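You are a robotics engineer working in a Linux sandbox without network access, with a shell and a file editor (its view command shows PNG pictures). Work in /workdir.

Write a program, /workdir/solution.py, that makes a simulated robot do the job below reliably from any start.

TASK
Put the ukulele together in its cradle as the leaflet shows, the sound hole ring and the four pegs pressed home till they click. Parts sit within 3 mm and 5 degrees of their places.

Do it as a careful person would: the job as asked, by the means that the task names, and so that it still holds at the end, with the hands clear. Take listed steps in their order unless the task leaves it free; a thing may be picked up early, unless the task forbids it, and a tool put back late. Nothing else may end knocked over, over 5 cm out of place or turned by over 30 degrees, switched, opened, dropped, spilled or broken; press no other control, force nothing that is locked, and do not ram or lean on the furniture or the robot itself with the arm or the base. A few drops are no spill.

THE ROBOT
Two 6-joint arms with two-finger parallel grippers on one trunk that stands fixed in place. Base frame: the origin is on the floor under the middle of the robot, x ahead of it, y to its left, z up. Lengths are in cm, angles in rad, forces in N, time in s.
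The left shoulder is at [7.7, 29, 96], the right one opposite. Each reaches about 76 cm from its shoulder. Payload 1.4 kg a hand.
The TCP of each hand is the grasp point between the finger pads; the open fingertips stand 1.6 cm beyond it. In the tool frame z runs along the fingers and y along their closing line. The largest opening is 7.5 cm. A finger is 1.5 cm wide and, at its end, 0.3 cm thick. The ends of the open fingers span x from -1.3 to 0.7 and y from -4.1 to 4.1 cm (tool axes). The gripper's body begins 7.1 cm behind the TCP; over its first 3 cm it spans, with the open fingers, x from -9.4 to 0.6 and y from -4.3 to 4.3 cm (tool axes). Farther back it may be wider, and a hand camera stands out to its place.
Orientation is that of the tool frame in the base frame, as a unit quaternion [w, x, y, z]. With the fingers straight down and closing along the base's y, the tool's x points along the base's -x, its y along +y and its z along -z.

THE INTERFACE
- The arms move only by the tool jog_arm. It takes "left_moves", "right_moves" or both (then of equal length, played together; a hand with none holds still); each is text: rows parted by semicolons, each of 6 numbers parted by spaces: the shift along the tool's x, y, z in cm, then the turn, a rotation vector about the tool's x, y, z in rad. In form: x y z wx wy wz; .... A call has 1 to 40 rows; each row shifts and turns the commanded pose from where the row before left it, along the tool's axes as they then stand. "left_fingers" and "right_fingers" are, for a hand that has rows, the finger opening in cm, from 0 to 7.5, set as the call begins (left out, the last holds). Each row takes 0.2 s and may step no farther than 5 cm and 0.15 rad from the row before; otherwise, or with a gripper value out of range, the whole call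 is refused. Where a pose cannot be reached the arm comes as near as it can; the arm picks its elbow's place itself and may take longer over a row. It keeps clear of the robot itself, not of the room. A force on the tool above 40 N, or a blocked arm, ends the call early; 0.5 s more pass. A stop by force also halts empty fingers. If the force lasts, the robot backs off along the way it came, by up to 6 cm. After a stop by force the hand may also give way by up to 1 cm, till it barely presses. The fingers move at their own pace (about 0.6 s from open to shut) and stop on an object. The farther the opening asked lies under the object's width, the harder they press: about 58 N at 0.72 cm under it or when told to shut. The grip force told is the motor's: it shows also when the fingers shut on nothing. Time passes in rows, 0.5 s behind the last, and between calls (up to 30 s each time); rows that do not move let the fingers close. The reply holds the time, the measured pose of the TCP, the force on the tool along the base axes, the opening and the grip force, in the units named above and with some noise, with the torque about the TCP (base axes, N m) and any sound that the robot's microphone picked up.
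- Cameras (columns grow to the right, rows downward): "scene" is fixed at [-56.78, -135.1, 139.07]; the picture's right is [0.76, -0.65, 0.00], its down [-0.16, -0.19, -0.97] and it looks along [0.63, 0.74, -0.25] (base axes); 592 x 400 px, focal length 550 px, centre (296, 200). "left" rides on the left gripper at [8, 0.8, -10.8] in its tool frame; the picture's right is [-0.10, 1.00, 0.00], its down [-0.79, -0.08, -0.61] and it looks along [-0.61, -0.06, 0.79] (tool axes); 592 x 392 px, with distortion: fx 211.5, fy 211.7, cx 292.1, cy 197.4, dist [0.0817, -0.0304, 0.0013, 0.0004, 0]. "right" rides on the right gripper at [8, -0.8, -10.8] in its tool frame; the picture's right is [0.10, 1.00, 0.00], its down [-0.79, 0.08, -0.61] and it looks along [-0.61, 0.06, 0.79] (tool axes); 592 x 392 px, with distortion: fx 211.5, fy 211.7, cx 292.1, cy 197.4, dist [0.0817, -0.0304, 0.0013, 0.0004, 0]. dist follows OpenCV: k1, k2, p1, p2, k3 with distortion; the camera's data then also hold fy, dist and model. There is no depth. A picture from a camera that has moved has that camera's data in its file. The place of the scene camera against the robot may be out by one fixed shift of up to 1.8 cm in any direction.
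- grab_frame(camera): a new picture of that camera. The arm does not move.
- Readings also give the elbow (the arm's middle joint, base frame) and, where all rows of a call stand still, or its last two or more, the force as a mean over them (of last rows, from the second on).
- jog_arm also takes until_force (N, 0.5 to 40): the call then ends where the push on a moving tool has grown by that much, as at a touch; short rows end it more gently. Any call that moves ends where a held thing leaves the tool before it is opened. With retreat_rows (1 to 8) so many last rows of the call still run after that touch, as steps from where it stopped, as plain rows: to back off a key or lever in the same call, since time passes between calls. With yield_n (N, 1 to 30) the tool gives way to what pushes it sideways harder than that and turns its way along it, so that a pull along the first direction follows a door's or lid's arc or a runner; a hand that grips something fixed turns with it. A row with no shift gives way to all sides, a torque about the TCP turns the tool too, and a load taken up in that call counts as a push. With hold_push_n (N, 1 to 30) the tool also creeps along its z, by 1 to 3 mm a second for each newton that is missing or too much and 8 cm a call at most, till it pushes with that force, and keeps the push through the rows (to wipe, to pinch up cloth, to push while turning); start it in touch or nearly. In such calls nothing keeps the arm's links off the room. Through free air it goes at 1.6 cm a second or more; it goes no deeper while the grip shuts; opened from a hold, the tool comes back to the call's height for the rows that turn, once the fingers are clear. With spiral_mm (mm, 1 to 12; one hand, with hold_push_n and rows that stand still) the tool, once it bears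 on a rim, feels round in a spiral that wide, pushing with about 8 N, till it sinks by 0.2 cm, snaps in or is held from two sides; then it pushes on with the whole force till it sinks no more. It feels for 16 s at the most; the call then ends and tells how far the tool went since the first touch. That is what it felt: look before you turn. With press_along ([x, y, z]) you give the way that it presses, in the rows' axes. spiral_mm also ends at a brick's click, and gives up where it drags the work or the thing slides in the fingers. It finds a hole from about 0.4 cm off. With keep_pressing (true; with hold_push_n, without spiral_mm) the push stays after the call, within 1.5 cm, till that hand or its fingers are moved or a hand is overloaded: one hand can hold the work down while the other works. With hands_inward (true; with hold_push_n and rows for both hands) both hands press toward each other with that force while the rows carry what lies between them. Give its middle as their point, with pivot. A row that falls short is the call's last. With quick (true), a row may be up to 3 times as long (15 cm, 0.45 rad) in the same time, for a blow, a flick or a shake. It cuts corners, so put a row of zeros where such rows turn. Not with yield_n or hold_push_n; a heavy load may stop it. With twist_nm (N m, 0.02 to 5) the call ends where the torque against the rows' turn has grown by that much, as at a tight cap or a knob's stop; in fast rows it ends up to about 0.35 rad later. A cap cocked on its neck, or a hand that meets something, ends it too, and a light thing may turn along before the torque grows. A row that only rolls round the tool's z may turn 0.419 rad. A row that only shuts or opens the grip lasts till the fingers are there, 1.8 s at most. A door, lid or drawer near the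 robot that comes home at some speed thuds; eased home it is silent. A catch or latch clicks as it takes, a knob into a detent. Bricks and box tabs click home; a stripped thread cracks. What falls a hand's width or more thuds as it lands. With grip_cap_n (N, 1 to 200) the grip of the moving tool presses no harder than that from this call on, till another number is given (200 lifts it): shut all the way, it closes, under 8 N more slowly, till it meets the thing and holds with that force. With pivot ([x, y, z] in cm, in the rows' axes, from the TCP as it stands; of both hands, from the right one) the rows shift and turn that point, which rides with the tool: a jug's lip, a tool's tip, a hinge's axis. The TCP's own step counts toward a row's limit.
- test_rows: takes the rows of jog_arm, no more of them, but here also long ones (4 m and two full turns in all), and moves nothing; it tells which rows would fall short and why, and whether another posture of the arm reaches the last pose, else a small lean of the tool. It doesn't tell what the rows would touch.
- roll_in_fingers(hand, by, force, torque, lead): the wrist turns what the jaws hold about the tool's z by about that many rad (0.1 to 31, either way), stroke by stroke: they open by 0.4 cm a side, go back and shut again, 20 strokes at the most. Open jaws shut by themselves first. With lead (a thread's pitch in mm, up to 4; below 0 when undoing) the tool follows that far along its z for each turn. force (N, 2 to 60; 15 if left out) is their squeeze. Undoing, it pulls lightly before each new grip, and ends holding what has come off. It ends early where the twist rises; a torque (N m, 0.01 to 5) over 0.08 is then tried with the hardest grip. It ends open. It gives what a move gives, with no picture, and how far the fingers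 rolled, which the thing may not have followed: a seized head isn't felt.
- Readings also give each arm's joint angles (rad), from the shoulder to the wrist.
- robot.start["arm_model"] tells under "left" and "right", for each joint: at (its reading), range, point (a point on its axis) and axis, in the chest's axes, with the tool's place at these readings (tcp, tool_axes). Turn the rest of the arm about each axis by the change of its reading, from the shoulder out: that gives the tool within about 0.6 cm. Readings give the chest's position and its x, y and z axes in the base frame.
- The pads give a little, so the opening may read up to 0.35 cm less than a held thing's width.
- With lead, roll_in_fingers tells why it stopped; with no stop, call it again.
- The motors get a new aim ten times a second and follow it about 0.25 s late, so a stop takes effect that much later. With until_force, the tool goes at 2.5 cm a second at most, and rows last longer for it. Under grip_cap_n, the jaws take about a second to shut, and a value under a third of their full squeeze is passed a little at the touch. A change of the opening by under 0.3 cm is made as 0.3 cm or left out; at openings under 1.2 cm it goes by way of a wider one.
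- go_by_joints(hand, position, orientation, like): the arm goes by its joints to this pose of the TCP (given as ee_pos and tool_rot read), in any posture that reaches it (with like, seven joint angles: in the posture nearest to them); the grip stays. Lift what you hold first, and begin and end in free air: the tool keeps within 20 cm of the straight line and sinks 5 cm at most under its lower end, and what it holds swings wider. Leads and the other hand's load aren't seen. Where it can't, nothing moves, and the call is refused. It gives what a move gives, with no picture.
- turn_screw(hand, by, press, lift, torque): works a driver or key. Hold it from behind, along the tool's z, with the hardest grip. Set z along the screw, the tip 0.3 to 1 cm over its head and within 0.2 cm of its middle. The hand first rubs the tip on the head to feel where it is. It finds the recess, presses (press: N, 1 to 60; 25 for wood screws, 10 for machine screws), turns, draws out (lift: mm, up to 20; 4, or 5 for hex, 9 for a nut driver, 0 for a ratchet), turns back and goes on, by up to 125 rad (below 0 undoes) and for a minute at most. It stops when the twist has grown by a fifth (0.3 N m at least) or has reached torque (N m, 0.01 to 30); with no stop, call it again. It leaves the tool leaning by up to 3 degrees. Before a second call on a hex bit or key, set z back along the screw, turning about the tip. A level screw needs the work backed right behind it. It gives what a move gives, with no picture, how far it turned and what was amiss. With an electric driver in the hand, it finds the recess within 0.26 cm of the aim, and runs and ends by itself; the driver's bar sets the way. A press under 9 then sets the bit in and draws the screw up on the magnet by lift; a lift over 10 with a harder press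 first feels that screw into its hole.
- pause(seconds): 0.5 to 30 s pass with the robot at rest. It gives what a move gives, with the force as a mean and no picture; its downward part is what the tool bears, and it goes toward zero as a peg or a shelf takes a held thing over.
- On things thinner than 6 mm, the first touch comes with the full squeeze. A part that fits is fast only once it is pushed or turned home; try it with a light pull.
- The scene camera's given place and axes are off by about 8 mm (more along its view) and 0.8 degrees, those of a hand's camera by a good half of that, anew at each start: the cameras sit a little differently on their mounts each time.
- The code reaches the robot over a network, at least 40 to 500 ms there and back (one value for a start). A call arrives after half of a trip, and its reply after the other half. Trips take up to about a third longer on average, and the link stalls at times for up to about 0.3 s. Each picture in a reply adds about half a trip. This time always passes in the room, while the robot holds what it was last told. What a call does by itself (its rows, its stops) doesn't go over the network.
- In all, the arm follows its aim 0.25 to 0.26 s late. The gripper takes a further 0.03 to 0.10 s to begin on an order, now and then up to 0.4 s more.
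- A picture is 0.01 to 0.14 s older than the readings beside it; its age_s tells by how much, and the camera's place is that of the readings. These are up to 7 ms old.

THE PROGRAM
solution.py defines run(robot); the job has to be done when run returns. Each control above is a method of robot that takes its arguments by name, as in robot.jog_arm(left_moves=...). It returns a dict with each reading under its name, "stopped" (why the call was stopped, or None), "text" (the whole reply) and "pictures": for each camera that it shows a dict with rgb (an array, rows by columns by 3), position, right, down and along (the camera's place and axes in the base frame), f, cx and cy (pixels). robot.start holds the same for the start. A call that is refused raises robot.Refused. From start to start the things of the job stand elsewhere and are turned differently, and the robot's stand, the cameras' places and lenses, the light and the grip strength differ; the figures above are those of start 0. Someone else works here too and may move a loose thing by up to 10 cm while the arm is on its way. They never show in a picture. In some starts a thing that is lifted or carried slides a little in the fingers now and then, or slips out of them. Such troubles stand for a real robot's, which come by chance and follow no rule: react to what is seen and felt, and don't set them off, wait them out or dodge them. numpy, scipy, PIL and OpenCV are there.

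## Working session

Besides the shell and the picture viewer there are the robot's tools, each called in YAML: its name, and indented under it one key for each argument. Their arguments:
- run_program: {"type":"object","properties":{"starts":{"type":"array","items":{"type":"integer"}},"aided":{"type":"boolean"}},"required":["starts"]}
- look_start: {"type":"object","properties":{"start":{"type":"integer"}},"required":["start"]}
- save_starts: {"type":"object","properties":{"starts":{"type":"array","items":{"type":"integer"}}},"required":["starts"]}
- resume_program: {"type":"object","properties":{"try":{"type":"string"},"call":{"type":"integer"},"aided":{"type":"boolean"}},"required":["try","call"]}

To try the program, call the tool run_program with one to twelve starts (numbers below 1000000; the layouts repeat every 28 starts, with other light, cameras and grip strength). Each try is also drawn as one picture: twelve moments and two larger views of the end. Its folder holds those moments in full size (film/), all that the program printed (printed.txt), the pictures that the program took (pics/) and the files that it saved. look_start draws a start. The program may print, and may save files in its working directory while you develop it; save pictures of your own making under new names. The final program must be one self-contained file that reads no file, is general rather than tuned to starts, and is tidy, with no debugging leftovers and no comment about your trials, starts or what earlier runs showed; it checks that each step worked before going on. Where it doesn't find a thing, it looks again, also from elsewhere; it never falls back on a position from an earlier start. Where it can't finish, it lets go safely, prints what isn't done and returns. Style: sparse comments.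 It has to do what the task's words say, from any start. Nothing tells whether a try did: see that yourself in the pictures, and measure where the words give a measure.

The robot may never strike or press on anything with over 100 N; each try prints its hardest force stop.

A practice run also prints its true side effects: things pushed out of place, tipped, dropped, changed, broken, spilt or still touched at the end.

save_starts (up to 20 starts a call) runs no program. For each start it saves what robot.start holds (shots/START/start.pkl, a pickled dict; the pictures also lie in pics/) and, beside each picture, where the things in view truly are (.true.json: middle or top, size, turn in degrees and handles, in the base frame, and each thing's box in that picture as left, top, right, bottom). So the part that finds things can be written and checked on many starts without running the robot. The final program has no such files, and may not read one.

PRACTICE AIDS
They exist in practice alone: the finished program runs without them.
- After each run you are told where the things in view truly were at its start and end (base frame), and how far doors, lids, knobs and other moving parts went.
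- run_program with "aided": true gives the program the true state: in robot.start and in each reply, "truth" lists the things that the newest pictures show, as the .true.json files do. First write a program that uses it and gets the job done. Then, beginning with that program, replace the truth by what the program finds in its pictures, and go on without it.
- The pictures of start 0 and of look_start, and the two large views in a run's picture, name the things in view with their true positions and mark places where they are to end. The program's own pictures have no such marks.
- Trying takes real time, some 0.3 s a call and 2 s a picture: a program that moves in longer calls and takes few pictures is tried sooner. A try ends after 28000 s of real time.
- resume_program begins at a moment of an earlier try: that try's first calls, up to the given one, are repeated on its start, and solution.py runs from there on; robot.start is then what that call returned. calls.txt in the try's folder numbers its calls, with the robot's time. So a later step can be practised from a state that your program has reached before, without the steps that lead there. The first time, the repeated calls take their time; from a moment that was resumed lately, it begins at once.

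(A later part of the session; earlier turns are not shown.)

```bash
cd /workdir/dev; cat src/f_parts.py src/h_scene.py
```

```text
# ---------------------------------------------------------------- the kit

PADS = np.array([0, 0, 1.2])
HALF_TURNS = [pose(turn=rot(np.pi * axis)) for axis in (0 * Z, Z, X, Y)]
RESTING = {kind: [rot(angle * DEG * X) for angle in dict(neck=[5], nut=[0, 90], saddle=[0, 90]).get(kind, [0])] for kind in SHAPES}
HOLDERS = dict(neck=[pose((-16.5, -17.95, NECK_DEPTH))], fretboard=[pose((-18, 19.41, .8))], nut=[pose((-3.5, 20.5, .75))],
               saddle=[pose((4, 20.5, .75))], peg=[pose((x, -44.4, 1.6), rot(np.pi / 2 * Z)) for x in PEG_RESTS])
SYMMETRIES = dict(ring=[pose(turn=rot(a * DEG * Z)) for a in range(0, 360, 15)], peg=HALF_TURNS[::2], nut=HALF_TURNS[:2], saddle=HALF_TURNS[:2])


class Part(Thing):
    def __init__(self, kind):
        super().__init__(kind, SHAPES[kind])
        self.found, self.flat, self.handled, self.seat = False, False, False, None
        self.last_seen, self.not_at, self.tried = None, [], []
        self.middle = (self.shape.low + self.shape.high) / 2

    def doubt(self, shift, turn, upright=True):
        """Covariance of the pose from deviations about the part's middle, in the axes it is given in or its own."""
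        R = self.T[:3, :3].T if upright else np.eye(3)
        A = np.block([[R, np.cross(np.eye(3), self.middle) @ R], [np.zeros((3, 3)), R]])
        return A @ spread(shift, turn) @ A.T

    def loosen(self, shift, turn):
        """Allows for a move; a part that lies flat can only slide."""
        freedom = .08 if self.flat else 1
        self.cov = self.cov + self.doubt((shift, shift, shift * freedom), (turn * freedom, turn * freedom, turn))

    def slide(self, amount):
        """Covariance of the pose of a part that may have slid between the pads."""
        R = self.T[:3, :3].T
        A = np.block([[R, R @ np.cross(np.eye(3), PADS - self.T[:3, 3])], [np.zeros((3, 3)), R]])
        return A @ spread((.1 * amount, .03, .1 * amount), (.6, 4 * amount, .6)) @ A.T

    def expect(self, watched):
        """Allows for what the part may have done since the last picture."""
        if self.riding:
            self.cov = self.slide(.25) if self.name == 'peg' else self.cov + self.slide(1)
        elif self.name == 'body':
            self.move_to(step(.7 * gap(np.eye(4), self.T) * (1, 1, 0, 0, 0, 1)))
            self.cov = spread((.1, .1, .01), (.03, .1, 1)) if watched else spread((.05, .05, .01), (.03, .05, .2))
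        elif self.seat:
            yaw = np.clip(gap(self.seat.T, self.T)[5], -3 * DEG, 3 * DEG)
            self.move_to(self.seat.T @ pose(turn=rot(yaw * Z)))
            self.cov = spread((.04, .08, .03), (.2, 1.2, 2) if watched else (.15, .5, .3))
        else:
            self.loosen(*((.1, 1.) if watched else (.02, .2)))

    @property
    def points(self):
        return apply(self.T, self.shape.points)

    @property
    def place(self):
        return apply(self.T, self.middle)

    def floor(self):
        """The height of the board or the table, if all of the part is over one of them."""
        over = (abs(self.points[:, :2] - (-6.5, -14)) < (16, 40)).all(1)
        return 0 if over.all() else None if over.any() else TABLE_Z


class Seat:
    """Where a part belongs on its carrier. It goes in along `way` and engages `entry` cm before it is home;
    it may be let go `short` of that. `probes` are the points of the part that have to meet."""

    def __init__(self, kind, carrier, T, entry, short, probes, way=-Z):
        self.kind, self.carrier, self.local, self.entry, self.short = kind, carrier, T, entry, short
        self.probes, self.local_way = np.array(probes, float), way
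        self.part, self.clicked = None, False

    @property
    def T(self):
        return self.carrier.T @ self.local

    @property
    def way(self):
        return self.T[:3, :3] @ self.local_way

    def misfit(self, part):
        """How far a part's middle is beside its place and short of it, and by how many degrees it is turned."""
        T = part.T if part.name != 'ring' else part.T @ pose(turn=rot(-gap(self.T, part.T)[5] * Z))
        angle = min(norm(gap(self.T @ turn, T)[3:]) for turn in SYMMETRIES.get(self.kind, [np.eye(4)]))
        off = apply(self.T, part.middle) - part.place
        return norm(np.cross(off, self.way)), off @ self.way, angle / DEG

    def holds(self, part):
        """Whether a part sits here, though perhaps not all the way in."""
        beside, short, angle = self.misfit(part)
        if self.kind == 'peg':
            return beside < .6 and short < self.entry - .8 and angle < 15
        return beside < (.6 if self.kind == 'neck' else .22) and -.4 < short < .7 and angle < 5


def seats_of(body, neck, bridge):
    """In the leaflet's order."""
    seats = [Seat('neck', body, pose((0, -12, TOP)), NECK_DEPTH, .3, [(0, 0, -NECK_DEPTH), (0, 1.5, -NECK_DEPTH)]),
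             Seat('fretboard', neck, pose(), .52, .22, [(0, y, 0) for y in NECK_PINS]),
             Seat('nut', neck, pose((0, np.mean(GROOVE), -.32)), .84, .3, [(-1.8, 0, 0), (1.8, 0, 0)]),
             Seat('ring', body, pose((0, SOUND_HOLE_Y, TOP)), .78, .6, [(0, 0, -.78)]),
             Seat('bridge', body, pose((0, BRIDGE_PIN[1], TOP)), .52, .28, [(-BRIDGE_PIN[0], 0, 0), (BRIDGE_PIN[0], 0, 0)]),
             Seat('saddle', bridge, pose((0, -.51, .3)), .5, .28, [(-2.2, 0, 0), (2.2, 0, 0)])]
    for k in (0, 2, 1, 3):
        T = pose((0, PEG_HOLES[k], PEG_HOLE_Z)) @ HALF_TURNS[k % 2] @ pose((4.38 - HEAD_HALF) * X)
        seats.append(Seat('peg', neck, T, 4.38, .9, [(0, 0, 0)], X))
    return seats


class Grasps:
    """Poses of the tool in a part's axes, with the part's width between the pads, a cost,
    the part's axis that points up, and whether the grasp serves to fit the part."""

    def __init__(self, kind):
        self.rows = []
        getattr(self, kind)()
        self.T, self.width, self.cost, self.up, self.final = map(np.array, zip(*self.rows))

    def add(self, centre, closing, width, height, bite, cost=0., tilts=(0,), tilt_cost=0., up=Z, final=True, watch=None):
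        """Grasps across a section of the part; the fingers end `bite` below its top, lean about
        their closing line and may be tilted about the part's length. The camera should stand toward `watch`."""
        pad = np.array([(x, 0, z) for z in np.linspace(-1, 1.5, 26) for x in np.linspace(-.6 - .86 * (1.5 - z), .6, 15)])
        for y, tilt, lean in itertools.product((closing, -closing), sorted({s * t for t in tilts for s in (-1, 1)}), np.arange(-60, 61, 7.5)):
            B = np.array([np.cross(up, y), y, -up]).T @ rot(tilt * DEG * X)
            c, s, turned = np.cos(tilt * DEG), abs(np.sin(tilt * DEG)), pad @ rot(lean * DEG * Y).T
            depth = turned[:, 2] - turned[:, 2].max() + bite
            shift = (-turned[(depth > 0) & (depth < height), 0].mean(), 0, (width * s - height * c) / 2 + bite - turned[:, 2].max())
            T = pose(centre + B @ shift, B @ rot(lean * DEG * Y))
            unseen = 0 if watch is None else max(9 - (apply(T, (8, 0, -10.8)) - centre) @ watch, 0)
            self.rows.append((T, width * c + height * s, cost + tilt_cost * abs(tilt) + (lean / 55) ** 2 + .2 * unseen, up, final))

    def neck(self):
        for y in (-2, -3, -4.5, -6, -9, -12):
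            self.add((0, y, -.35), X, 4.4 + .044 * y, .7, 1.2, .25 * abs(y + 2), (0, 7), .12, watch=Y)

    def fretboard(self):
        for y in (-2.5, -5, -7.5, -10, -12.5):
            self.add((0, y, .26), X, 4.38 + .046 * y, .52, .48, .1 * abs(y + 7.5), (0, 7), .08)

    def strip(self, length, thickness, bite):
        self.add((0, 0, .55), Y, thickness, 1.1, bite)
        self.add((0, 0, .55), X, length, 1.1, .6, 1.)
        for up in (Y, -Y):
            self.add((0, 0, .55), X, length, thickness, thickness - .02, 1., up=up, final=False)

    def nut(self):
        self.strip(3.6, .51, .4)

    def saddle(self):
        self.strip(4.4, .3, .55)

    def ring(self):
        for a in range(0, 180, 15):
            self.add((0, 0, .16), rot(a * DEG * Z)[0], 5.6, .32, .6)

    def bridge(self):
        self.add((0, 0, .4), Y, 2.18, .8, .62)
        self.add((0, 0, .4), X, 6.8, .8, .62, 2.)
        for x in (-1.6, 1.6):
            self.add((x, 0, .4), Y, 2.18, .8, .62, .6)

    def peg(self):
        self.add((-6.3, 0, 0), Y, 1.9, .64, .62)
        self.add((-3.1, 0, 0), Y, .65, .65, .62, 3., (0, 12, 24, 36), .02, final=False)


GRASPS = {kind: Grasps(kind) for kind in SHAPES if kind != 'body'}
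# ---------------------------------------------------------------- the scene

PARK = ((22, 42, 99), 30, 0)
THIN = ('nut', 'saddle', 'peg')
SEARCHED = ((4, 21), (-10, 22), (-15, -5), (-13, -24), (11, 13), (-5, -46), (3, -25), (12, 0), (-24, 5), (2, -48), (-24, -30), (0, 0))


class Scene:
    """What is known of the kit, and the moves that serve to see it."""

    def __init__(self, robot):
        self.robot, self.arms = robot, [Arm(robot, name) for name in SIDES]
        self.body = Part('body')
        self.body.found = True
        self.fixtures = [Thing(name, shape, mute=name in ('table', 'rails')) for name, shape in FIXTURES.items()] + [self.body]
        self.parts = [Part(kind) for kind in ('neck', 'fretboard', 'ring', 'bridge', 'peg', 'peg', 'peg', 'peg', 'nut', 'saddle')]
        self.table, self.neck = self.named('table'), self.named('neck')
        self.views, self.random = [], np.random.default_rng(0)

    def named(self, name):
        return next(thing for thing in self.fixtures + self.parts if thing.name == name)

    def other(self, arm):
        return self.arms[arm is self.arms[0]]

    def standing(self):
        return [part for part in self.parts if part.found and not part.riding]

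    def things(self, arm):
        return self.fixtures + self.standing() + ([arm.held] if arm.held else []) + hand_things(arm.opening)

    def space(self, without=None):
        return Space([(part.shape, part.T) for part in self.standing() if part is not without], self.table.T)

    def picture(self, arm):
        view = View(self.robot.grab_frame(camera=arm.name)['pictures'][arm.name], arm.T, arm.mount)
        view.cov, view.opening = arm.doubt()[1] + spread(.1, .2), arm.opening
        dump(self, arm, view) #DEV
        return view

    def station(self, arm, place, heading, lean):
        """Goes to a pose given in the base frame, well above the table."""
        arm.swing(backward(arm.side, pose(np.multiply(place, (1, arm.side, 1)), leaning(heading * arm.side * DEG, lean * DEG))), 7.5)

    def locate(self, arm):
        """Finds the camera's place on the hand and the board's place before the arm."""
        for place, lean in (((40, 25, 97), 16), ((36, 18, 102), 10), ((42, 32, 104), 8), ((34, 26, 96), 24)):
            self.station(arm, place, 0, lean)
            view, hand = self.picture(arm), hand_things(arm.opening)
            start, cov = view.T, view.cov
            fingers, mounts, view.mount = hand_things(arm.opening, False), [], np.eye(4)
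            for x, z in itertools.product((-.4, .4), (-1.3, 0, 1.3)):
                view.T, view.cov = arm.mount @ pose((0, x, z)), spread(.5, .25)
                mounts.append((agreement(view.fit(fingers, [view], (16, 10, 6, 3, 2)), fingers)[0], view.T))
            share, view.mount = max(mounts, key=lambda mount: mount[0])
            log('mount', share, gap(arm.mount, view.mount)) #DEV
            for seed in range(3 * (share > .75)):
                view.T, view.cov = start, cov
                align_by_colour(view, hand, seed)
                view.cov = spread(1.5, 3)
                view.fit(self.fixtures + hand, [view], (16, 10))
                view.cov = spread(1., 2)
                if agreement(view.fit(self.fixtures + hand, [view], (10, 6, 3)), self.fixtures)[0] > .6:
                    arm.mount = view.mount
                    arm.learn(view.T, view.cov)
                    arm.mismatches = 0
                    self.views.append(view)
                    log('located', arm.name, arm.errors[:3], arm.errors[3:9] / DEG) #DEV
                    return
        raise Trouble('the board was not found')

    def park(self, arm):
        T = arm.pose_at(backward(arm.side, pose(np.multiply(PARK[0], (1, arm.side, 1)), leaning(PARK[1] * arm.side * DEG, 0))))
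        if norm(gap(arm.T, T)[:3]) > 3:
            self.travel(arm, T, alone=False)

    def raised(self, arm, T, height):
        """Joint angles for a pose above T, drawn toward the shoulder as far as the reach demands."""
        inward = unit((shoulder(arm.side) + arm.errors[:3] - T[:3, 3]) * (1, 1, 0))
        options = arm.joints(np.array([moved(T, height * (Z + share * inward)) for share in (0, .15, .3, .6, -.3, -.6)]))
        return options[np.argmax(np.minimum(leeway(options), .1))]

    def travel(self, arm, T, opening=None, alone=True):
        """Takes the hand to a pose, over whatever lies between; to be alone, it sends the other one aside."""
        if alone:
            self.park(self.other(arm))
        space, goal = self.space(), arm.joints(T)
        load = apply(arm.held.T, arm.held.shape.points) if arm.held else np.zeros((0, 3))
        width, best = max(arm.opening, opening or 0), None
        for up, down in sorted(itertools.product((0, 3, 6, 10, 15), repeat=2), key=sum):
            stops = [self.raised(arm, arm.T, up), self.raised(arm, T, down)]
            poses = np.array([arm.pose_at(q) for q in np.linspace(*stops, 4 + int(abs(stops[1] - stops[0]).max() / .06))])
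            room = space.room(arm, moved(poses, -1.2 * Z), width, load).min()
            if min(map(leeway, stops)) > -.05 and (best is None or room > best[0]):
                best = room, up, down, stops
                if room == len(MARGINS):
                    break
        if best is None or best[0] < 1:
            raise Trouble('there is no free way for the %s hand' % arm.name)
        _, up, down, stops = best
        log('travel', arm.name, best[:3], T[:3, 3]) #DEV
        if up:
            arm.line(arm.pose_at(stops[0]), 2.5)
        arm.swing(stops[1] if down else goal, opening)
        if down:
            arm.line(T, 2.)

    def look(self, arm, *focus):
        """Takes a picture and corrects the arm's pose and the near parts' by it; the parts in focus have to show."""
        view, things = self.picture(arm), self.things(arm)
        riders = [rider for part in [self.body, *self.parts] for rider in part.riders]
        free = [part for part in [self.body, *self.parts] if part in things and part not in riders and
                (part in focus or part.riding or view.range_of(part) < 30)]
        only = self.fixtures + [thing for part in free for thing in part.group()]
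        for part in free:
            part.expect(part in focus)
        before = {body: (body.T, body.cov) for body in [view, *free]}
        for reaches in ((12, 6, 3, 2), (24, 16, 10, 6, 3, 2)):
            for body, (T, body.cov) in before.items():
                body.move_to(T)
            view.cov = view.cov * (reaches[0] / 12) ** 3
            result = view.fit(things, [view, *free], reaches, only)
            share, count = agreement(result, {*self.fixtures, *(part for part in free if not part.riding and result[part][0] > .5)})
            if share > .55:
                break
        log('look', arm.name, '%.2f %d' % (share, count), gap(before[view][0], view.T) * (1, 1, 1, 57, 57, 57), *['%s %.2f %d' % (p.name, *result[p]) for p in free]) #DEV
        if share < .45:
            for part in free:
                part.move_to(before[part][0])
            snap(view, things) #DEV
            arm.mismatches += 1
            raise Trouble('a picture does not match the scene')
        arm.mismatches = 0
        arm.learn(view.T, view.cov)
        self.views = self.views[-5:] + [view]
        if arm.held: log('  held', gap(before[arm.held][0], arm.held.T) * (1, 1, 1, 57, 57, 57), apply(arm.T @ arm.held.T, arm.held.middle), np.arcsin((arm.T @ arm.held.T)[2, :2]) / DEG, truth(arm.held)) #DEV
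        for part in free:
            if part is not self.body and not part.seat and result[part][0] < .7 and result[part][1] > 12:
                self.refit(view, things, part, result[part][0], *before[part])
        snap(view, things) #DEV
        for part in focus:
            if not part.found:
                raise Trouble('the %s is not where it was' % part.name)
        return view

    def refit(self, view, things, part, share, T, cov):
        """Tries wider for a part that fits badly, and gives it up if it is clearly gone."""
        best = share, part.T, part.cov
        for k in range(8):
            part.move_to(T)
            part.cov = cov
            if part.riding:
                part.cov = cov + part.slide(4)
            else:
                part.loosen(.4, 6 if part.name not in ('neck', 'fretboard') else 2)
            if k:
                part.move_to(T @ step(self.random.multivariate_normal(np.zeros(6), part.cov)))
            share = view.fit(things, [part], (10, 6, 3, 2), part.group())[part][0]
            if share > best[0] + .08:
                best = share, part.T, part.cov
        share, T, part.cov = best
        part.move_to(T)
        there, shown = presence(view, things, part)
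        log('  refit', part.name, share, there, shown) #DEV
        if shown > .3 and (share < .35 or share < .55 and there < .4):
            self.lose(part)

    def lose(self, part):
        part.last_seen = next((apply(arm.T, part.place) for arm in self.arms if arm.held is part), part.place)
        part.found, self.views = False, self.views[-1:]

    def face(self, part, view):
        """Turns a part that looks much alike from both sides round, if the picture speaks for that."""
        things, T, options = self.fixtures + self.standing() + hand_things(view.opening), part.T, []
        for turn in HALF_TURNS[:2]:
            part.T, part.cov = T @ turn, part.doubt(.1, 1)
            share = view.fit(things, [part], (3, 2), [part])[part][0]
            options.append((share + min(presence(view, things, part)[0], 1), part.T))
        log('  face', options[0][0], options[1][0]) #DEV
        part.T = options[int(options[1][0] > options[0][0] + .08)][1]

    def guesses(self, part, view, known):
        """Poses that a missing part may have, with the height of what it would lie on: first its holders, then by colour."""
        yield [(T, None) for T in HOLDERS.get(part.name, []) if all(norm(T[:3, 3] - other.T[:3, 3]) > 1 for other in self.standing())]
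        heights = self.space().heights
        for floors in [(0, TABLE_Z)] + [(TOP, TOP + .56)] * (part.handled and part.name != 'neck'):
            evidence, found = unexplained(view, known, part.name in THIN and floors[0] == 0), []
            for floor, turn in itertools.product(floors, RESTING[part.name]):
                allowed = lambda plan: ~kept_out(plan, self.table.T) & ((floor <= 0) | (abs(heights[cells(plan)] - floor) < .35))
                found += [(T, floor) for T in candidates(view, evidence, part.shape, turn, floor, allowed, 4)]
            yield found

    def spot(self, part, view):
        """The best pose that one picture offers for a missing part: its score, the pose, its covariance and flatness."""
        known, best = self.fixtures + self.standing() + hand_things(view.opening), (0,)
        for guesses in self.guesses(part, view, known):
            for part.T, floor in guesses:
                level = part.floor()
                if floor in (0, TABLE_Z) and level not in (floor, None):
                    continue
                part.flat, part.cov = floor is None or level == floor and part.name not in ('neck', 'peg'), part.doubt(.03, .3)
                part.loosen(*((.1, 1) if floor is None else (.6, 3 if part.name in ('neck', 'fretboard') else 9)))
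                share, count = view.fit(known + [part], [part], (4, 2) if floor is None else (10, 6, 3, 2), [part], 2)[part]
                there, shown = presence(view, known + [part], part)
                score = share * min(there / .75, 1) * min(shown / .6, 1) * min(count / 25, 1) * min(42 / view.range_of(part), 1) ** .5
                if kept_out(part.place[:2], self.table.T) or part.name == 'saddle' and floor is None and there < .7:
                    score = 0
                if score > best[0] and not any(norm(part.place - place) < 1.5 for place in part.not_at):
                    best = score, part.T, part.cov, part.flat
            if best[0] > .75:
                break
        return best

    def viewpoint(self, point, nearest):
        """An arm and a pose from which its camera has a free and near view of a point."""
        space, options = self.space(), []
        for arm in self.arms:
            heading = np.arctan2(*(point - shoulder(arm.side) - arm.errors[:3])[1::-1])
            draws = self.random.uniform((-.6, -.15, .15, nearest), (.6, .9, .62, 44), (400, 4))
            turns = np.array([leaning(heading + a, lean) for a, lean, _, _ in draws])
            rays = (turns @ rot(-draws[:, 2:3] * Y))[..., 2]
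            poses = np.array([pose(point - d * ray - R @ arm.mount[:3, 3], R) for R, ray, d in zip(turns, rays, draws[:, 3])])
            sight = point - rays[:, None] * np.arange(1.5, 16, .5)[:, None]
            able = (leeway(arm.joints(poses)) > .1) & (space.room(arm, moved(poses, -2.5 * Z), 7.5) == len(MARGINS))
            cost = draws[:, 3] + 14 * rays[:, 2] + 30 * (sight[..., 2] < space.heights[cells(sight)]).any(1) + 5 * abs(draws[:, 0])
            cost += 6 * (norm(arm.T[:3, 3] - poses[:, :3, 3]) > 30) + 12 * (norm(arm.T[:3, 3] - poses[:, :3, 3]) < 5)
            options += [(c, arm, T) for c, T in zip(cost[able], poses[able])]
        if not options:
            raise Trouble('a place cannot be looked at')
        return min(options, key=lambda option: option[0])[1:]

    def look_at(self, point, *focus, nearest=19):
        arm, T = self.viewpoint(np.array(point, float), nearest)
        self.travel(arm, T, 7.5)
        return self.look(arm, *focus)

    def glance(self, point):
        try:
            return [self.look_at(point)]
        except Trouble:
            if any(arm.mismatches > 1 for arm in self.arms):
                raise
            return []

    def find(self, part, looks=40):
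        """Seeks a part in the latest pictures, then in new ones from all over the board.

        A weak find, and a thin part outside its holder, count only if a second picture shows the same.
        """
        places = [np.r_[place, 0] if place[0] < 10 else apply(self.table.T, (*place, 0)) for place in SEARCHED]
        homes = [apply(T, part.middle) for T in HOLDERS.get(part.name, [])]
        if part.last_seen is not None:
            places = sorted(places + [part.last_seen], key=lambda place: norm(place - part.last_seen))
        part.not_at, suspect, views = part.not_at[-2:], None, self.views
        for k in range(looks):
            score, *found = max([(0,)] + [self.spot(part, view) for view in views], key=lambda result: result[0])
            middle = apply(found[0], part.middle) if score > .45 else None
            log('find', part.name, score, middle) #DEV
            again = suspect is not None and middle is not None and norm(middle - suspect) < 1.5
            plain = part.name not in THIN or middle is not None and any(norm(middle - home) < .5 for home in homes)
            if score > .6 and again or score > .72 and plain:
                part.found, (part.T, part.cov, part.flat) = True, found
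                return True
            if suspect is not None:
                part.not_at.append(suspect)
            if k % 14 == 13:
                part.not_at = []
            suspect = None if again else middle
            if suspect is None:
                places.append(places.pop(0))
            views = self.glance(places[-1] if suspect is None else suspect)
        return False


SNAPS = [0] #DEV
DUMPS = [] #DEV
def dump(job, arm, view): #DEV
    DUMPS.append(dict(arm=arm.name, snap=SNAPS[0] + 1, T=view.T, cov=view.cov, mount=view.mount, opening=view.opening, table=job.table.T, parts=[(p.T, p.cov, p.found, p.riding, p.flat, p.seat and job.seats.index(p.seat)) for p in job.parts + [job.body]], truth=TRUTH.get('now'))) #DEV
def snap(view, things): #DEV
    import sys; sys.path.insert(0, '/workdir/dev'); import viz #DEV
    SNAPS[0] += 1; cv2.imwrite('o%03d.jpg' % SNAPS[0], viz.overlay(None, view, things, 2, spacing=3)); log('  snap', SNAPS[0]) #DEV
```

```bash
cd /workdir/dev; cat src/b_shapes.py src/c_vision.py
```

```text
# ---------------------------------------------------------------- shapes

FELT, WOOD, ROSE, BONE, BLACK, MAPLE, CREAM, TABLE, BRASS, HAND, DARK, ROOM = range(12)
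COLOURS = np.array([(77, 100, 118), (163, 93, 52), (76, 52, 42), (195, 190, 175), (38, 38, 40),
                    (157, 127, 82), (186, 166, 131), (134, 103, 77), (165, 120, 30), (58, 56, 53),
                    (36, 16, 5), (150, 140, 115)], float)


def area_vector(loop):
    return np.cross(loop, np.roll(loop, -1, -2)).sum(-2) / 2


def level(outline, z):
    return np.c_[outline, np.full(len(outline), z)]


def circle(radius, x=0., y=0., n=12):
    a = (np.arange(n) + .5) * 2 * np.pi / n
    return np.c_[np.cos(a), np.sin(a)] * radius * (1 + 3.3 / n ** 2) + (x, y)


def rectangle(x0, x1, y0, y1):
    return np.array([(x0, y0), (x1, y0), (x1, y1), (x0, y1)], float)


def mirrored(half):
    half = np.array(half, float)
    return np.r_[half, half[::-1] * (-1, 1)]


def rounded(line):
    pairs = np.stack([.75 * line[:-1] + .25 * line[1:], .25 * line[:-1] + .75 * line[1:]], 1)
    return np.r_[line[:1], pairs.reshape(-1, 2)[1:-1], line[-1:]]


class Shape:
    """A solid as flat faces, with the edges between them."""

    def __init__(self):
        self.faces, self.edges, self.bold = [], [], None

    def loft(self, rings, material, bore=None):
        rings = np.array(rings, float)
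        axis = unit(area_vector(rings[0]))
        if axis @ (rings[-1] - rings[0]).sum(0) < 0:
            rings, axis = rings[:, ::-1], -axis
        walls = [rings]
        if bore is not None:
            bore = np.array(bore, float)
            walls.append(bore[:, ::-1] if area_vector(bore[0]) @ axis > 0 else bore)
        self.faces.append(([w[0][::-1] for w in walls], -axis, material))
        self.faces.append(([w[-1] for w in walls], axis, material))
        for w in walls:
            ahead = np.roll(w, -1, 1)
            quads = np.stack([w[:-1], ahead[:-1], ahead[1:], w[1:]], 2)
            normals = unit(area_vector(quads))
            self.faces += [([q], n, material) for q, n in zip(quads.reshape(-1, 4, 3), normals.reshape(-1, 3))]
            cap = np.broadcast_to(axis, normals[:1].shape)
            around = np.stack([w, ahead, np.r_[-cap, normals], np.r_[normals, cap]], 2)
            along = np.stack([w[:-1], w[1:], np.roll(normals, 1, 1), normals], 2)
            self.edges += [around.reshape(-1, 4, 3), along.reshape(-1, 4, 3)]
        return self

    def prism(self, outline, z0, z1, material, bore=None):
        bore = None if bore is None else [level(bore, z0), level(bore, z1)]
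        return self.loft([level(outline, z0), level(outline, z1)], material, bore)

    def box(self, x0, x1, y0, y1, z0, z1, material):
        return self.prism(rectangle(x0, x1, y0, y1), z0, z1, material)

    def pin(self, x, y, z):
        return self.loft([level(circle(r, x, y, 8), z + h) for r, h in ((v(0.22), 0), (v(0.21), v(0.36)), (v(0.16), v(0.52)))], BONE)

    def mark(self, loop, normal, material, hole=None):
        loops = [l if (area_vector(l) @ normal > 0) == (k == 0) else l[::-1]
                 for k, l in enumerate([loop] if hole is None else [loop, hole])]
        loops = [l + .004 * normal for l in loops]
        self.faces.append((loops, normal, material))
        for l in loops:
            self.edges.append(np.stack([l, np.roll(l, -1, 0), 0 * l + normal, 0 * l - normal], 1))
        return self

    def done(self):
        fans = [[(f[0][0], a, b) for l in f for a, b in zip(l, np.roll(l, -1, 0))][1:] if len(f) > 1 else
                [(f[0][0], a, b) for a, b in zip(f[0][1:-1], f[0][2:])] for f, _, _ in self.faces]
        self.triangles = np.array([t for fan in fans for t in fan])
        self.counts = np.array([len(fan) for fan in fans])
        self.centres = np.array([f[0].mean(0) for f, _, _ in self.faces])
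        self.normals = np.array([n for _, n, _ in self.faces])
        self.materials = np.array([m for _, _, m in self.faces])
        self.edges = np.concatenate(self.edges)
        self.sharp = (self.edges[:, 2] * self.edges[:, 3]).sum(1) < .65
        self.low, self.high = self.edges[:, :2].min((0, 1)), self.edges[:, :2].max((0, 1))
        self.points = np.concatenate([np.linspace(a, b, 1 + int(norm(b - a)), endpoint=False) for a, b in self.edges[:, :2]])
        self.points = self.points[np.unique(np.round(self.points / .4), axis=0, return_index=True)[1]]
        return self

    def cast(self, origin, rays):
        """Depth and face number where rays from one point first meet the solid."""
        depth, face = np.full(len(rays), np.inf), np.zeros(len(rays), int)
        ends = (np.array([self.low - .01, self.high + .01]) - origin)[:, None] / (rays + 1e-12)
        near = np.flatnonzero(ends.max(0).min(1) > np.maximum(ends.min(0).max(1), 0))
        height = ((self.centres - origin) * self.normals).sum(1)
        front = np.flatnonzero(height < 0)
        if len(near) and len(front):
            corners = self.triangles[np.repeat(height < 0, self.counts)] - origin
            sides = np.cross(corners, np.roll(corners, -1, 1))
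            volume = (sides[:, 0] * corners[:, 2]).sum(1)
            sign = np.where(abs(volume) > 1e-9, np.sign(volume), 0)
            sides, d = (sides * sign[:, None, None]).astype(np.float32), rays[near].T.astype(np.float32)
            inside = (sides[:, 0] @ d >= 0) & (sides[:, 1] @ d >= 0) & (sides[:, 2] @ d >= 0)
            starts = np.cumsum(self.counts[front]) - self.counts[front]
            f, r = np.nonzero(np.add.reduceat(inside * sign.astype(np.int8)[:, None], starts, dtype=np.int8))
            f, r = front[f], near[r]
            t = abs(height[f] / ((self.normals[f] * rays[r]).sum(1) - 1e-12))
            order = np.argsort(-t)
            depth[r[order]], face[r[order]] = t[order], f[order]
        return depth, face


TOP = 5.6
TABLE_Z = -.9
SOUND_HOLE_Y = v(-3.54)
BRIDGE_PIN = (v(2.8), v(5.14))
NECK_PINS = (v(-3.31), v(-14.93))
NECK_DEPTH = v(4.15)
GROOVE = (v(-17.87), v(-18.47))
HEAD_HALF = 2.3
PEG_HOLES = v(-21.08) + v(-2.12) * np.arange(4)
PEG_HOLE_Z = v(-0.91)
PEG_RESTS = -6.7 + 4.2 * np.arange(4)


def board_shape():
    s = Shape().box(-22.5, 9.5, -54, 26, TABLE_Z, 0, TABLE).done()
    s.materials[1] = FELT
    return s


def table_shape():
    return Shape().box(-29, 50, -90, 60, TABLE_Z - 3, TABLE_Z, TABLE).done()


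def body_shape():
    side = rounded(np.array([
        (.5, v(11.84)), (2, v(11.74)), (3.6, v(11.41)), (5, v(10.77)), (v(6.34), 9.8), (v(7.35), 8.4), (v(7.82), 6.8),
        (v(7.98), 5.2), (v(7.63), 3.5), (v(7.05), 1.8), (v(6.25), 0), (v(5.39), -1.4), (v(5.1), -2.7), (v(5.49), -4.2),
        (v(5.79), -6), (v(6.13), -7.8), (v(5.81), -9.2), (v(5.2), -10.4), (4.1, v(-11.36)), (2.8, v(-11.9)), (2, -12)]))
    s = Shape().prism(mirrored(side), 0, TOP - NECK_DEPTH, WOOD)
    s.prism(mirrored(np.r_[side, [(v(0.79), -12), (v(1.19), v(-10.41))]]), TOP - NECK_DEPTH, TOP, WOOD)
    s.mark(level(circle(v(2.12), 0, SOUND_HOLE_Y, 24), TOP), Z, DARK)
    return s.pin(BRIDGE_PIN[0], BRIDGE_PIN[1], TOP).pin(-BRIDGE_PIN[0], BRIDGE_PIN[1], TOP).done()


def cradle_shape():
    s, height, radius = Shape(), v(2.12), v(0.73)
    for x, y in ((v(6.21), v(-2.2)), (v(5.64), v(-11.33)), (v(6.91), v(10.54))):
        s.prism(circle(radius, x, y), 0, height, MAPLE).prism(circle(radius, -x, y), 0, height, MAPLE)
    return s.done()


def crutch_shape(x, y0, y1, outer, inner, seat, top):
    outline = mirrored([(outer, 0), (outer, top), (inner, top), (inner, seat)]) + (x, 0)
    return Shape().loft([level(outline, y)[:, [0, 2, 1]] for y in (y0, y1)], MAPLE).done()


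def peg_rests_shape():
    s, fork = Shape(), mirrored([(v(0.78), 0), (v(0.8), v(1.72)), (v(0.42), v(1.73)), (.3, 1.3)])
    y0, y1, half, y2, y3, top = v(-45.2), v(-46.04), v(0.38), v(-49.93), v(-51.31), v(1.25)
    for x in PEG_RESTS:
        s.loft([level(fork + (x, 0), y)[:, [0, 2, 1]] for y in (y0, y1)], MAPLE)
        s.box(x - half, x + half, y3, y2, 0, top, MAPLE)
    return s.done()


def holder_shape(x, length):
    return Shape().box(x - length, x + length, 19.7, 21.3, 0, v(1.06), MAPLE).done()


def rails_shape():
    return Shape().box(-19.8, -16.2, 19, 20, 0, .8, MAPLE).box(-19.8, -16.2, 4, 5, 0, .8, MAPLE).done()


def neck_shape():
    """Origin: the middle of the shoulder's top edge."""
    def section(y, half, side, depth, foot, top=0.):
        return level(mirrored([(half, top), (half, -side), (.8 * half + .2 * foot, -.4 * side - .6 * depth), (foot, -depth)]), y)[:, [0, 2, 1]]

    wide, narrow, thick, floor = v(2.2), v(1.81), v(1.82), v(-0.32)
    half = lambda y: wide + (narrow - wide) * y / GROOVE[0]
    s = Shape().loft([section(0, wide, v(0.87), NECK_DEPTH, v(0.65)), section(-1.5, half(-1.5), v(0.56), NECK_DEPTH, v(0.9)),
                      section(-3.2, half(-3.2), v(0.66), v(1.53), v(0.9)), section(-5, half(-5), v(0.48), v(1.28), v(1)),
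                      section(GROOVE[0], narrow, v(0.28), v(1.57), v(0.57))], WOOD)
    s.prism(mirrored([(v(1.15), 1.5), (v(0.77), 0)]), -NECK_DEPTH, 0, WOOD)
    s.box(-narrow, narrow, GROOVE[1], GROOVE[0], -thick, floor, WOOD)
    head = mirrored([(narrow, GROOVE[1]), (HEAD_HALF, v(-19.85)), (HEAD_HALF, v(-28.94)), (v(0.74), -30)])
    half_slot, y0, y1 = v(1.19), v(-20.19), v(-28.37)
    s.prism(head, -thick, 0, WOOD, mirrored([(half_slot - .25, y0), (half_slot, y0 - .25), (half_slot, y1 + .25), (half_slot - .25, y1)]))
    for k, y in enumerate(PEG_HOLES):
        side = 1 if k % 2 else -1
        s.mark(level(circle(v(0.58), y, PEG_HOLE_Z), side * HEAD_HALF)[:, [2, 0, 1]], side * X, BRASS)
    return s.pin(0, NECK_PINS[0], 0).pin(0, NECK_PINS[1], 0).done()


def fretboard_shape():
    """Origin: on the underside, over the neck's origin."""
    end, top = v(-17.91), v(0.52)
    s = Shape().prism(mirrored([(v(2.26), end + 21), (v(1.78), end)]), 0, top, ROSE)
    for y in NECK_PINS:
        s.mark(level(circle(v(0.22), 0, y), top), Z, DARK)
    s.bold, half = sum(map(len, s.edges)), .07
    for y in v(-17.92) + v(34.57) * (1 - 2 ** (-np.arange(1, 16) / 12)):
        s.mark(level(rectangle(-1.75, 1.75, y - half, y + half), top + .04), Z, BONE)
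    return s.done()


def strip_shape(length, thickness, material):
    return Shape().box(-length / 2, length / 2, -thickness / 2, thickness / 2, 0, 1.1, material).done()


def ring_shape():
    """Origin: the middle of the flange's underside."""
    top, foot, inner = v(0.32), v(-0.78), circle(v(1.77), n=28)
    outside = [level(circle(r, n=28), z) for r, z in ((2.08, foot), (2.08, 0), (2.8, 0), (2.8, top))]
    s = Shape().loft(outside, BONE, [level(inner, foot), level(inner, top)])
    return s.mark(level(circle(v(2.37), n=28), top), Z, BLACK, level(circle(v(2.19), n=28), top)).done()


def bridge_shape():
    """Origin: on the underside, between the pin holes."""
    top, y0, y1 = v(0.8), v(-1.1), v(1.07)
    s = Shape().prism(mirrored([(3.25, y0), (3.4, y0 + .15), (3.4, y1 - .15), (3.25, y1)]), 0, top, ROSE)
    s.box(-v(2.22), v(2.14), v(0.3), v(1.03), top, v(0.91), CREAM)
    s.mark(level(rectangle(-v(2.25), v(2.23), v(-0.69), v(-0.33)), top), Z, DARK)
    for x in (-BRIDGE_PIN[0], BRIDGE_PIN[0]):
        s.mark(level(circle(v(0.22), x, 0), top), Z, DARK)
    return s.done()


def peg_shape():
    """Origin: the tip; the peg points along x."""
    turned = ((0, v(0.2)), (v(-0.27), v(0.29)), (v(-4.35), v(0.34)), (v(-4.38), v(0.53)), (v(-4.67), v(0.52)), (-5.1, v(0.41)))
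    s = Shape().loft([level(circle(r), x)[:, [2, 0, 1]] for x, r in turned], BLACK)
    button = mirrored([(v(0.43), v(-5.12)), (.95, v(-5.69)), (.95, v(-6.88)), (v(0.45), -7.3)])[:, ::-1]
    return s.prism(button, -v(0.31), v(0.32), BONE).done()


def finger_shape(side):
    """In the tool's axes, with the pad at y = 0."""
    cuts = ((v(1.49), v(0.62), v(-0.58), v(-0.01), v(0.26)), (v(-1.13), v(0.61), v(-2.84), v(0.05), v(0.73)), (-5.5, .6, v(-6.25), v(0.38), v(2.56)))
    return Shape().loft([level(rectangle(back, front, side * pad, side * thick), z) for z, front, back, pad, thick in cuts], HAND).done()


def palm_shape():
    s = Shape().box(-9.4, .9, -6.5, 6.5, -10, -6.25, HAND)
    return s.prism(circle(3.2, -4.4), -20, -10, HAND).done()


FIXTURES = dict(
    table=table_shape(), board=board_shape(), cradle=cradle_shape(),
    neck_rest=crutch_shape(0, v(-25.96), v(-28.05), v(2.93), v(2.41), v(3.79), v(4.92)),
    neck_stand=crutch_shape(-16.5, v(-31.99), v(-34.03), v(2.98), v(2.49), v(2.37), v(3.52)),
    peg_rests=peg_rests_shape(), nut_holder=holder_shape(-3.5, v(2.31)), saddle_holder=holder_shape(4, v(2.69)),
    rails=rails_shape())
SHAPES = dict(body=body_shape(), neck=neck_shape(), fretboard=fretboard_shape(), nut=strip_shape(3.6, v(0.51), BLACK),
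              ring=ring_shape(), bridge=bridge_shape(), saddle=strip_shape(4.4, v(0.3), BONE), peg=peg_shape())
FINGERS = {side: finger_shape(side) for side in (-1, 1)}
PALM = palm_shape()
# ---------------------------------------------------------------- seeing

def tones(rgb):
    r, g, b = np.moveaxis(np.maximum(rgb, 0) + 6, -1, 0)
    return np.stack([np.log(r + g + b), (r - b) / (r + b), (r - g) / (r + g)], -1)


def unlikeness(rgb):
    """For each material, how little each pixel looks like it."""
    rgb = cv2.GaussianBlur(rgb, (0, 0), .6)
    blue = rgb[(tones(rgb)[..., 1] < -.08) & (rgb.sum(2) > 120)]
    gain = COLOURS[FELT] / np.median(blue, 0) if len(blue) > 3000 else 1
    seen, known = tones(rgb * gain).astype(np.float32), tones(.9 * COLOURS).astype(np.float32)
    width = np.float32([.3, .06, .035]) + np.float32([0, .25, .25]) * abs(known)
    width[FELT, 0], width[WOOD, 0], width[BONE, 0] = .5, .45, .2
    return np.array([np.minimum((((seen - k) / w) ** 2).sum(2), 9) for k, w in zip(known, width)])


class Thing:
    """A shape at a pose in the world or, while it rides with a hand, in that hand's tool frame."""

    def __init__(self, name, shape, T=None, riding=False, mute=False):
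        self.name, self.shape, self.riding, self.mute = name, shape, riding, mute
        self.T = np.eye(4) if T is None else T
        self.cov, self.riders = None, []

    def move_to(self, T):
        for rider in self.riders:
            rider.move_to(T @ inv(self.T) @ rider.T)
        self.T = T

    def group(self):
        return [self] + [thing for rider in self.riders for thing in rider.group()]


def hand_things(opening, riding=True):
    fingers = [Thing('finger', FINGERS[s], pose(s * opening / 2 * Y), riding, mute=riding) for s in (-1, 1)]
    return fingers + [Thing('palm', PALM, None, riding, mute=True)]


class View:
    """A picture, with the pose of the tool in the world and of the camera on the tool."""

    def __init__(self, picture, T, mount):
        self.rgb = picture['rgb'].astype(np.float32)
        self.f = np.array([picture['f'], picture.get('fy', picture['f'])])
        self.centre = np.array([picture['cx'], picture['cy']])
        self.dist = picture.get('dist', np.zeros(5))
        self.T, self.mount, self.cov, self.cost = T, mount, None, unlikeness(self.rgb)

    def move_to(self, T):
        self.T = T

    def frame(self, thing):
        """From the thing's axes to the camera's."""
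        return inv(self.mount if thing.riding else self.T @ self.mount) @ thing.T

    def range_of(self, thing):
        """Distance to the nearest point of a thing that is in the picture."""
        p = apply(self.frame(thing), thing.shape.points)
        return norm(p[(p[:, 2] > 1) & self.within(p[:, :2] / np.maximum(p[:, 2:], 1))]).min(initial=999)

    def pixels(self, u):
        k1, k2, p1, p2, k3 = self.dist
        x, y = u[..., 0], u[..., 1]
        r = np.minimum(x * x + y * y, 3.2)
        bent = np.stack([x * k + 2 * p1 * x * y + p2 * (r + 2 * x * x), y * k + p1 * (r + 2 * y * y) + 2 * p2 * x * y], -1)
        return bent * self.f + self.centre

    def within(self, u, margin=3):
        p = self.pixels(u)
        return ((p > margin) & (p < np.array(self.rgb.shape[1::-1]) - 1 - margin)).all(-1)

    def colours(self, u):
        return cv2.remap(self.rgb, self.pixels(u).astype(np.float32), None, cv2.INTER_CUBIC, borderMode=cv2.BORDER_REPLICATE)

    def cast(self, things, u):
        """Depth, thing number, material and expected colour along rays of the camera."""
        rays = np.c_[u, np.ones(len(u))]
        depth, owner = np.full(len(u), np.inf), np.full(len(u), -1)
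        material, upward = np.full(len(u), ROOM), np.ones(len(u))
        up = (self.T @ self.mount)[2, :3]
        for k, thing in enumerate(things):
            F = self.frame(thing)
            d, face = thing.shape.cast(inv(F)[:3, 3], rays @ F[:3, :3])
            hit = d < depth
            depth[hit], owner[hit], material[hit] = d[hit], k, thing.shape.materials[face[hit]]
            upward[hit] = thing.shape.normals[face[hit]] @ F[:3, :3].T @ up
        return depth, owner, material, COLOURS[material] * (.56 + .44 * np.maximum(upward, -.3))[:, None]

    def outline(self, things, spacing=3., only=None, fine=True):
        """Points on the edges that should show, with the step in colour expected across each."""
        found = []
        for k, thing in enumerate(things):
            if thing.mute or (only is not None and thing not in only):
                continue
            F, edges = self.frame(thing), thing.shape.edges
            facing = (edges[:, 2:] * (inv(F)[:3, 3] - edges[:, :1])).sum(2) > 0
            index = np.flatnonzero(np.where(thing.shape.sharp, facing.any(1), facing[:, 0] != facing[:, 1])[:None if fine else thing.shape.bold])
            a, b = apply(F, edges[index, 0]), apply(F, edges[index, 1])
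            pieces = np.ceil(norm(b - a) / 2).astype(int)
            e = np.repeat(np.arange(len(a)), pieces)
            start = (np.arange(len(e)) - np.repeat(np.cumsum(pieces) - pieces, pieces)) / pieces[e]
            p = a[e] + start[:, None] * (b - a)[e]
            q = p + (b - a)[e] / pieces[e, None]
            length = norm(p[:, :2] / np.maximum(p[:, 2:], 1) - q[:, :2] / np.maximum(q[:, 2:], 1)) * self.f[0]
            length *= (np.minimum(p[:, 2], q[:, 2]) > 2) & (norm(p[:, :2] + q[:, :2]) < 1.9 * (p[:, 2] + q[:, 2]))
            total = np.r_[0, np.cumsum(length)]
            at = np.arange(spacing / 2, total[-1], spacing * (2 if norm(thing.shape.high - thing.shape.low) > 60 else 1))
            i = np.searchsorted(total, at) - 1
            share = start[i] + (at - total[i]) / length[i] / pieces[e[i]]
            e = e[i]
            found.append(np.c_[np.full(len(e), k), index[e], share, a[e] + share[:, None] * (b - a)[e], (b - a)[e]])
        found = np.concatenate(found) if found else np.zeros((0, 9))
        found = found[self.within(found[:, 3:5] / found[:, 5:6])]
        owner, point, along = found[:, 0].astype(int), found[:, 3:6], found[:, 6:]
        u = point[:, :2] / point[:, 2:]
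        across = unit((along[:, :2] - u * along[:, 2:])[:, ::-1] * (1, -1))
        offset = across * .15 / self.f[0]
        depth, hit, material, colour = (v.reshape(2, len(u), *v.shape[1:]) for v in self.cast(things, np.r_[u - offset, u + offset]))
        change, ahead = colour[1] - colour[0], point[:, 2] - depth
        keep = (ahead.max(0) < .02 * point[:, 2]) & ((hit == owner) & (ahead > -.04 * point[:, 2])).any(0) & (norm(change) > 24)
        trust = np.where(material[0] == material[1], .4, 1.) * np.where((material == ROOM).any(0), .4, 1.)
        return dict(owner=owner[keep], edge=found[keep, 1].astype(int), share=found[keep, 2], point=point[keep], u=u[keep],
                    across=across[keep], change=change[keep], trust=trust[keep])

    def profiles(self, line, reach):
        """How well the picture shows the expected step, at half pixels across each edge point."""
        s = np.arange(-reach - 1, reach + 1.25, .5)
        u = line['u'][:, None] + s[:, None] * line['across'][:, None] / self.f[0]
        side = line['across'][:, None, ::-1] * (1, -1) * .8 / self.f[0]
        colour = (self.colours(u - side) + self.colours(u) + self.colours(u + side)) / 3
        slope = (colour[:, 4:] - colour[:, :-4]) / 2
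        size = norm(line['change'])[:, None]
        alike = np.maximum((slope * line['change'][:, None]).sum(2) / size, 0)
        return s[2:-2], alike / size * 6 * (alike / (norm(slope) + 1e-6)) ** 2 * self.within(u[:, 2:-2], 1)

    def matches(self, line, reach):
        """Offsets and strengths of the likeliest places of each edge point."""
        s, response = self.profiles(line, reach)
        before, here, after = response[:, :-2], response[:, 1:-1], response[:, 2:]
        peak = (here > before) & (here >= after) & (here > .15)
        place = s[1:-1] + .25 * (before - after) / np.minimum(before - 2 * here + after, -1e-6)
        best = np.argsort(-here * peak, 1)[:, :4]
        strength = np.minimum(np.take_along_axis(here * peak, best, 1), 1.2) ** 1.5
        return np.where(strength > 0, np.take_along_axis(place, best, 1), 0), strength

    def slopes(self, things, line, point, free):
        """Pixels across each edge point for a unit of each free pose's shift and turn."""
        u = point[:, :2] / point[:, 2:]
        g = np.c_[line['across'], -(line['across'] * u).sum(1)] * self.f[0] / point[:, 2:]
        riding = np.array([t.riding for t in things])[line['owner']]
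        blocks = []
        for body in free:
            F = inv(self.mount) if body is self else self.frame(body)
            local = g @ F[:3, :3]
            acts = -1. * ~riding if body is self else np.array([t in body.group() for t in things])[line['owner']]
            blocks.append(np.c_[local, np.cross(apply(inv(F), point), local)] * acts[:, None])
        return np.concatenate(blocks, 1)

    def fit(self, things, free, reaches=(6, 3), only=None, spacing=3.):
        """Moves the free poses (things, and the view itself) till the edges lie on the picture's.

        Returns for each thing the share of its edge points that the picture bears out, and their number.
        """
        prior = [body.T for body in free]
        firmness = np.zeros((6 * len(free), 6 * len(free)))
        for k, body in enumerate(free):
            firmness[6 * k:6 * k + 6, 6 * k:6 * k + 6] = np.linalg.inv(body.cov)
        for reach in reaches:
            line = self.outline(things, spacing * (1.6 if reach > 8 else 1), only, reach < 4)
            if len(line['u']) < 6:
                return {thing: (0., 0) for thing in things}
            place, strength = self.matches(line, reach)
            J = self.slopes(things, line, line['point'], free)
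            off = np.concatenate([gap(T, body.T) for T, body in zip(prior, free)])
            d = np.zeros(len(off))
            for width in np.r_[np.geomspace(reach / 2, max(reach / 8, .7), 6), max(reach / 8, .7)]:
                rest = place - (J @ d)[:, None]
                w = strength * np.exp(-.5 * (rest / width) ** 2)
                w *= line['trust'][:, None] / (w.sum(1, keepdims=True) + .25) / (1 + width ** 2 / 2)
                H = (J.T * w.sum(1)) @ J + firmness
                d = np.linalg.solve(H, J.T @ (w * place).sum(1) - firmness @ off)
            for k, body in enumerate(free):
                body.move_to(body.T @ step(d[6 * k:6 * k + 6]))
        cov = np.linalg.inv(H)
        for k, body in enumerate(free):
            body.cov = cov[6 * k:6 * k + 6, 6 * k:6 * k + 6]
        met = ((abs(place - (J @ d)[:, None]) < 1.2) & (strength > .12)).any(1) * line['trust']
        count = np.bincount(line['owner'], line['trust'], len(things))
        share = np.bincount(line['owner'], met, len(things)) / np.maximum(count, 1e-6)
        return dict(zip(things, zip(share, count)))
```

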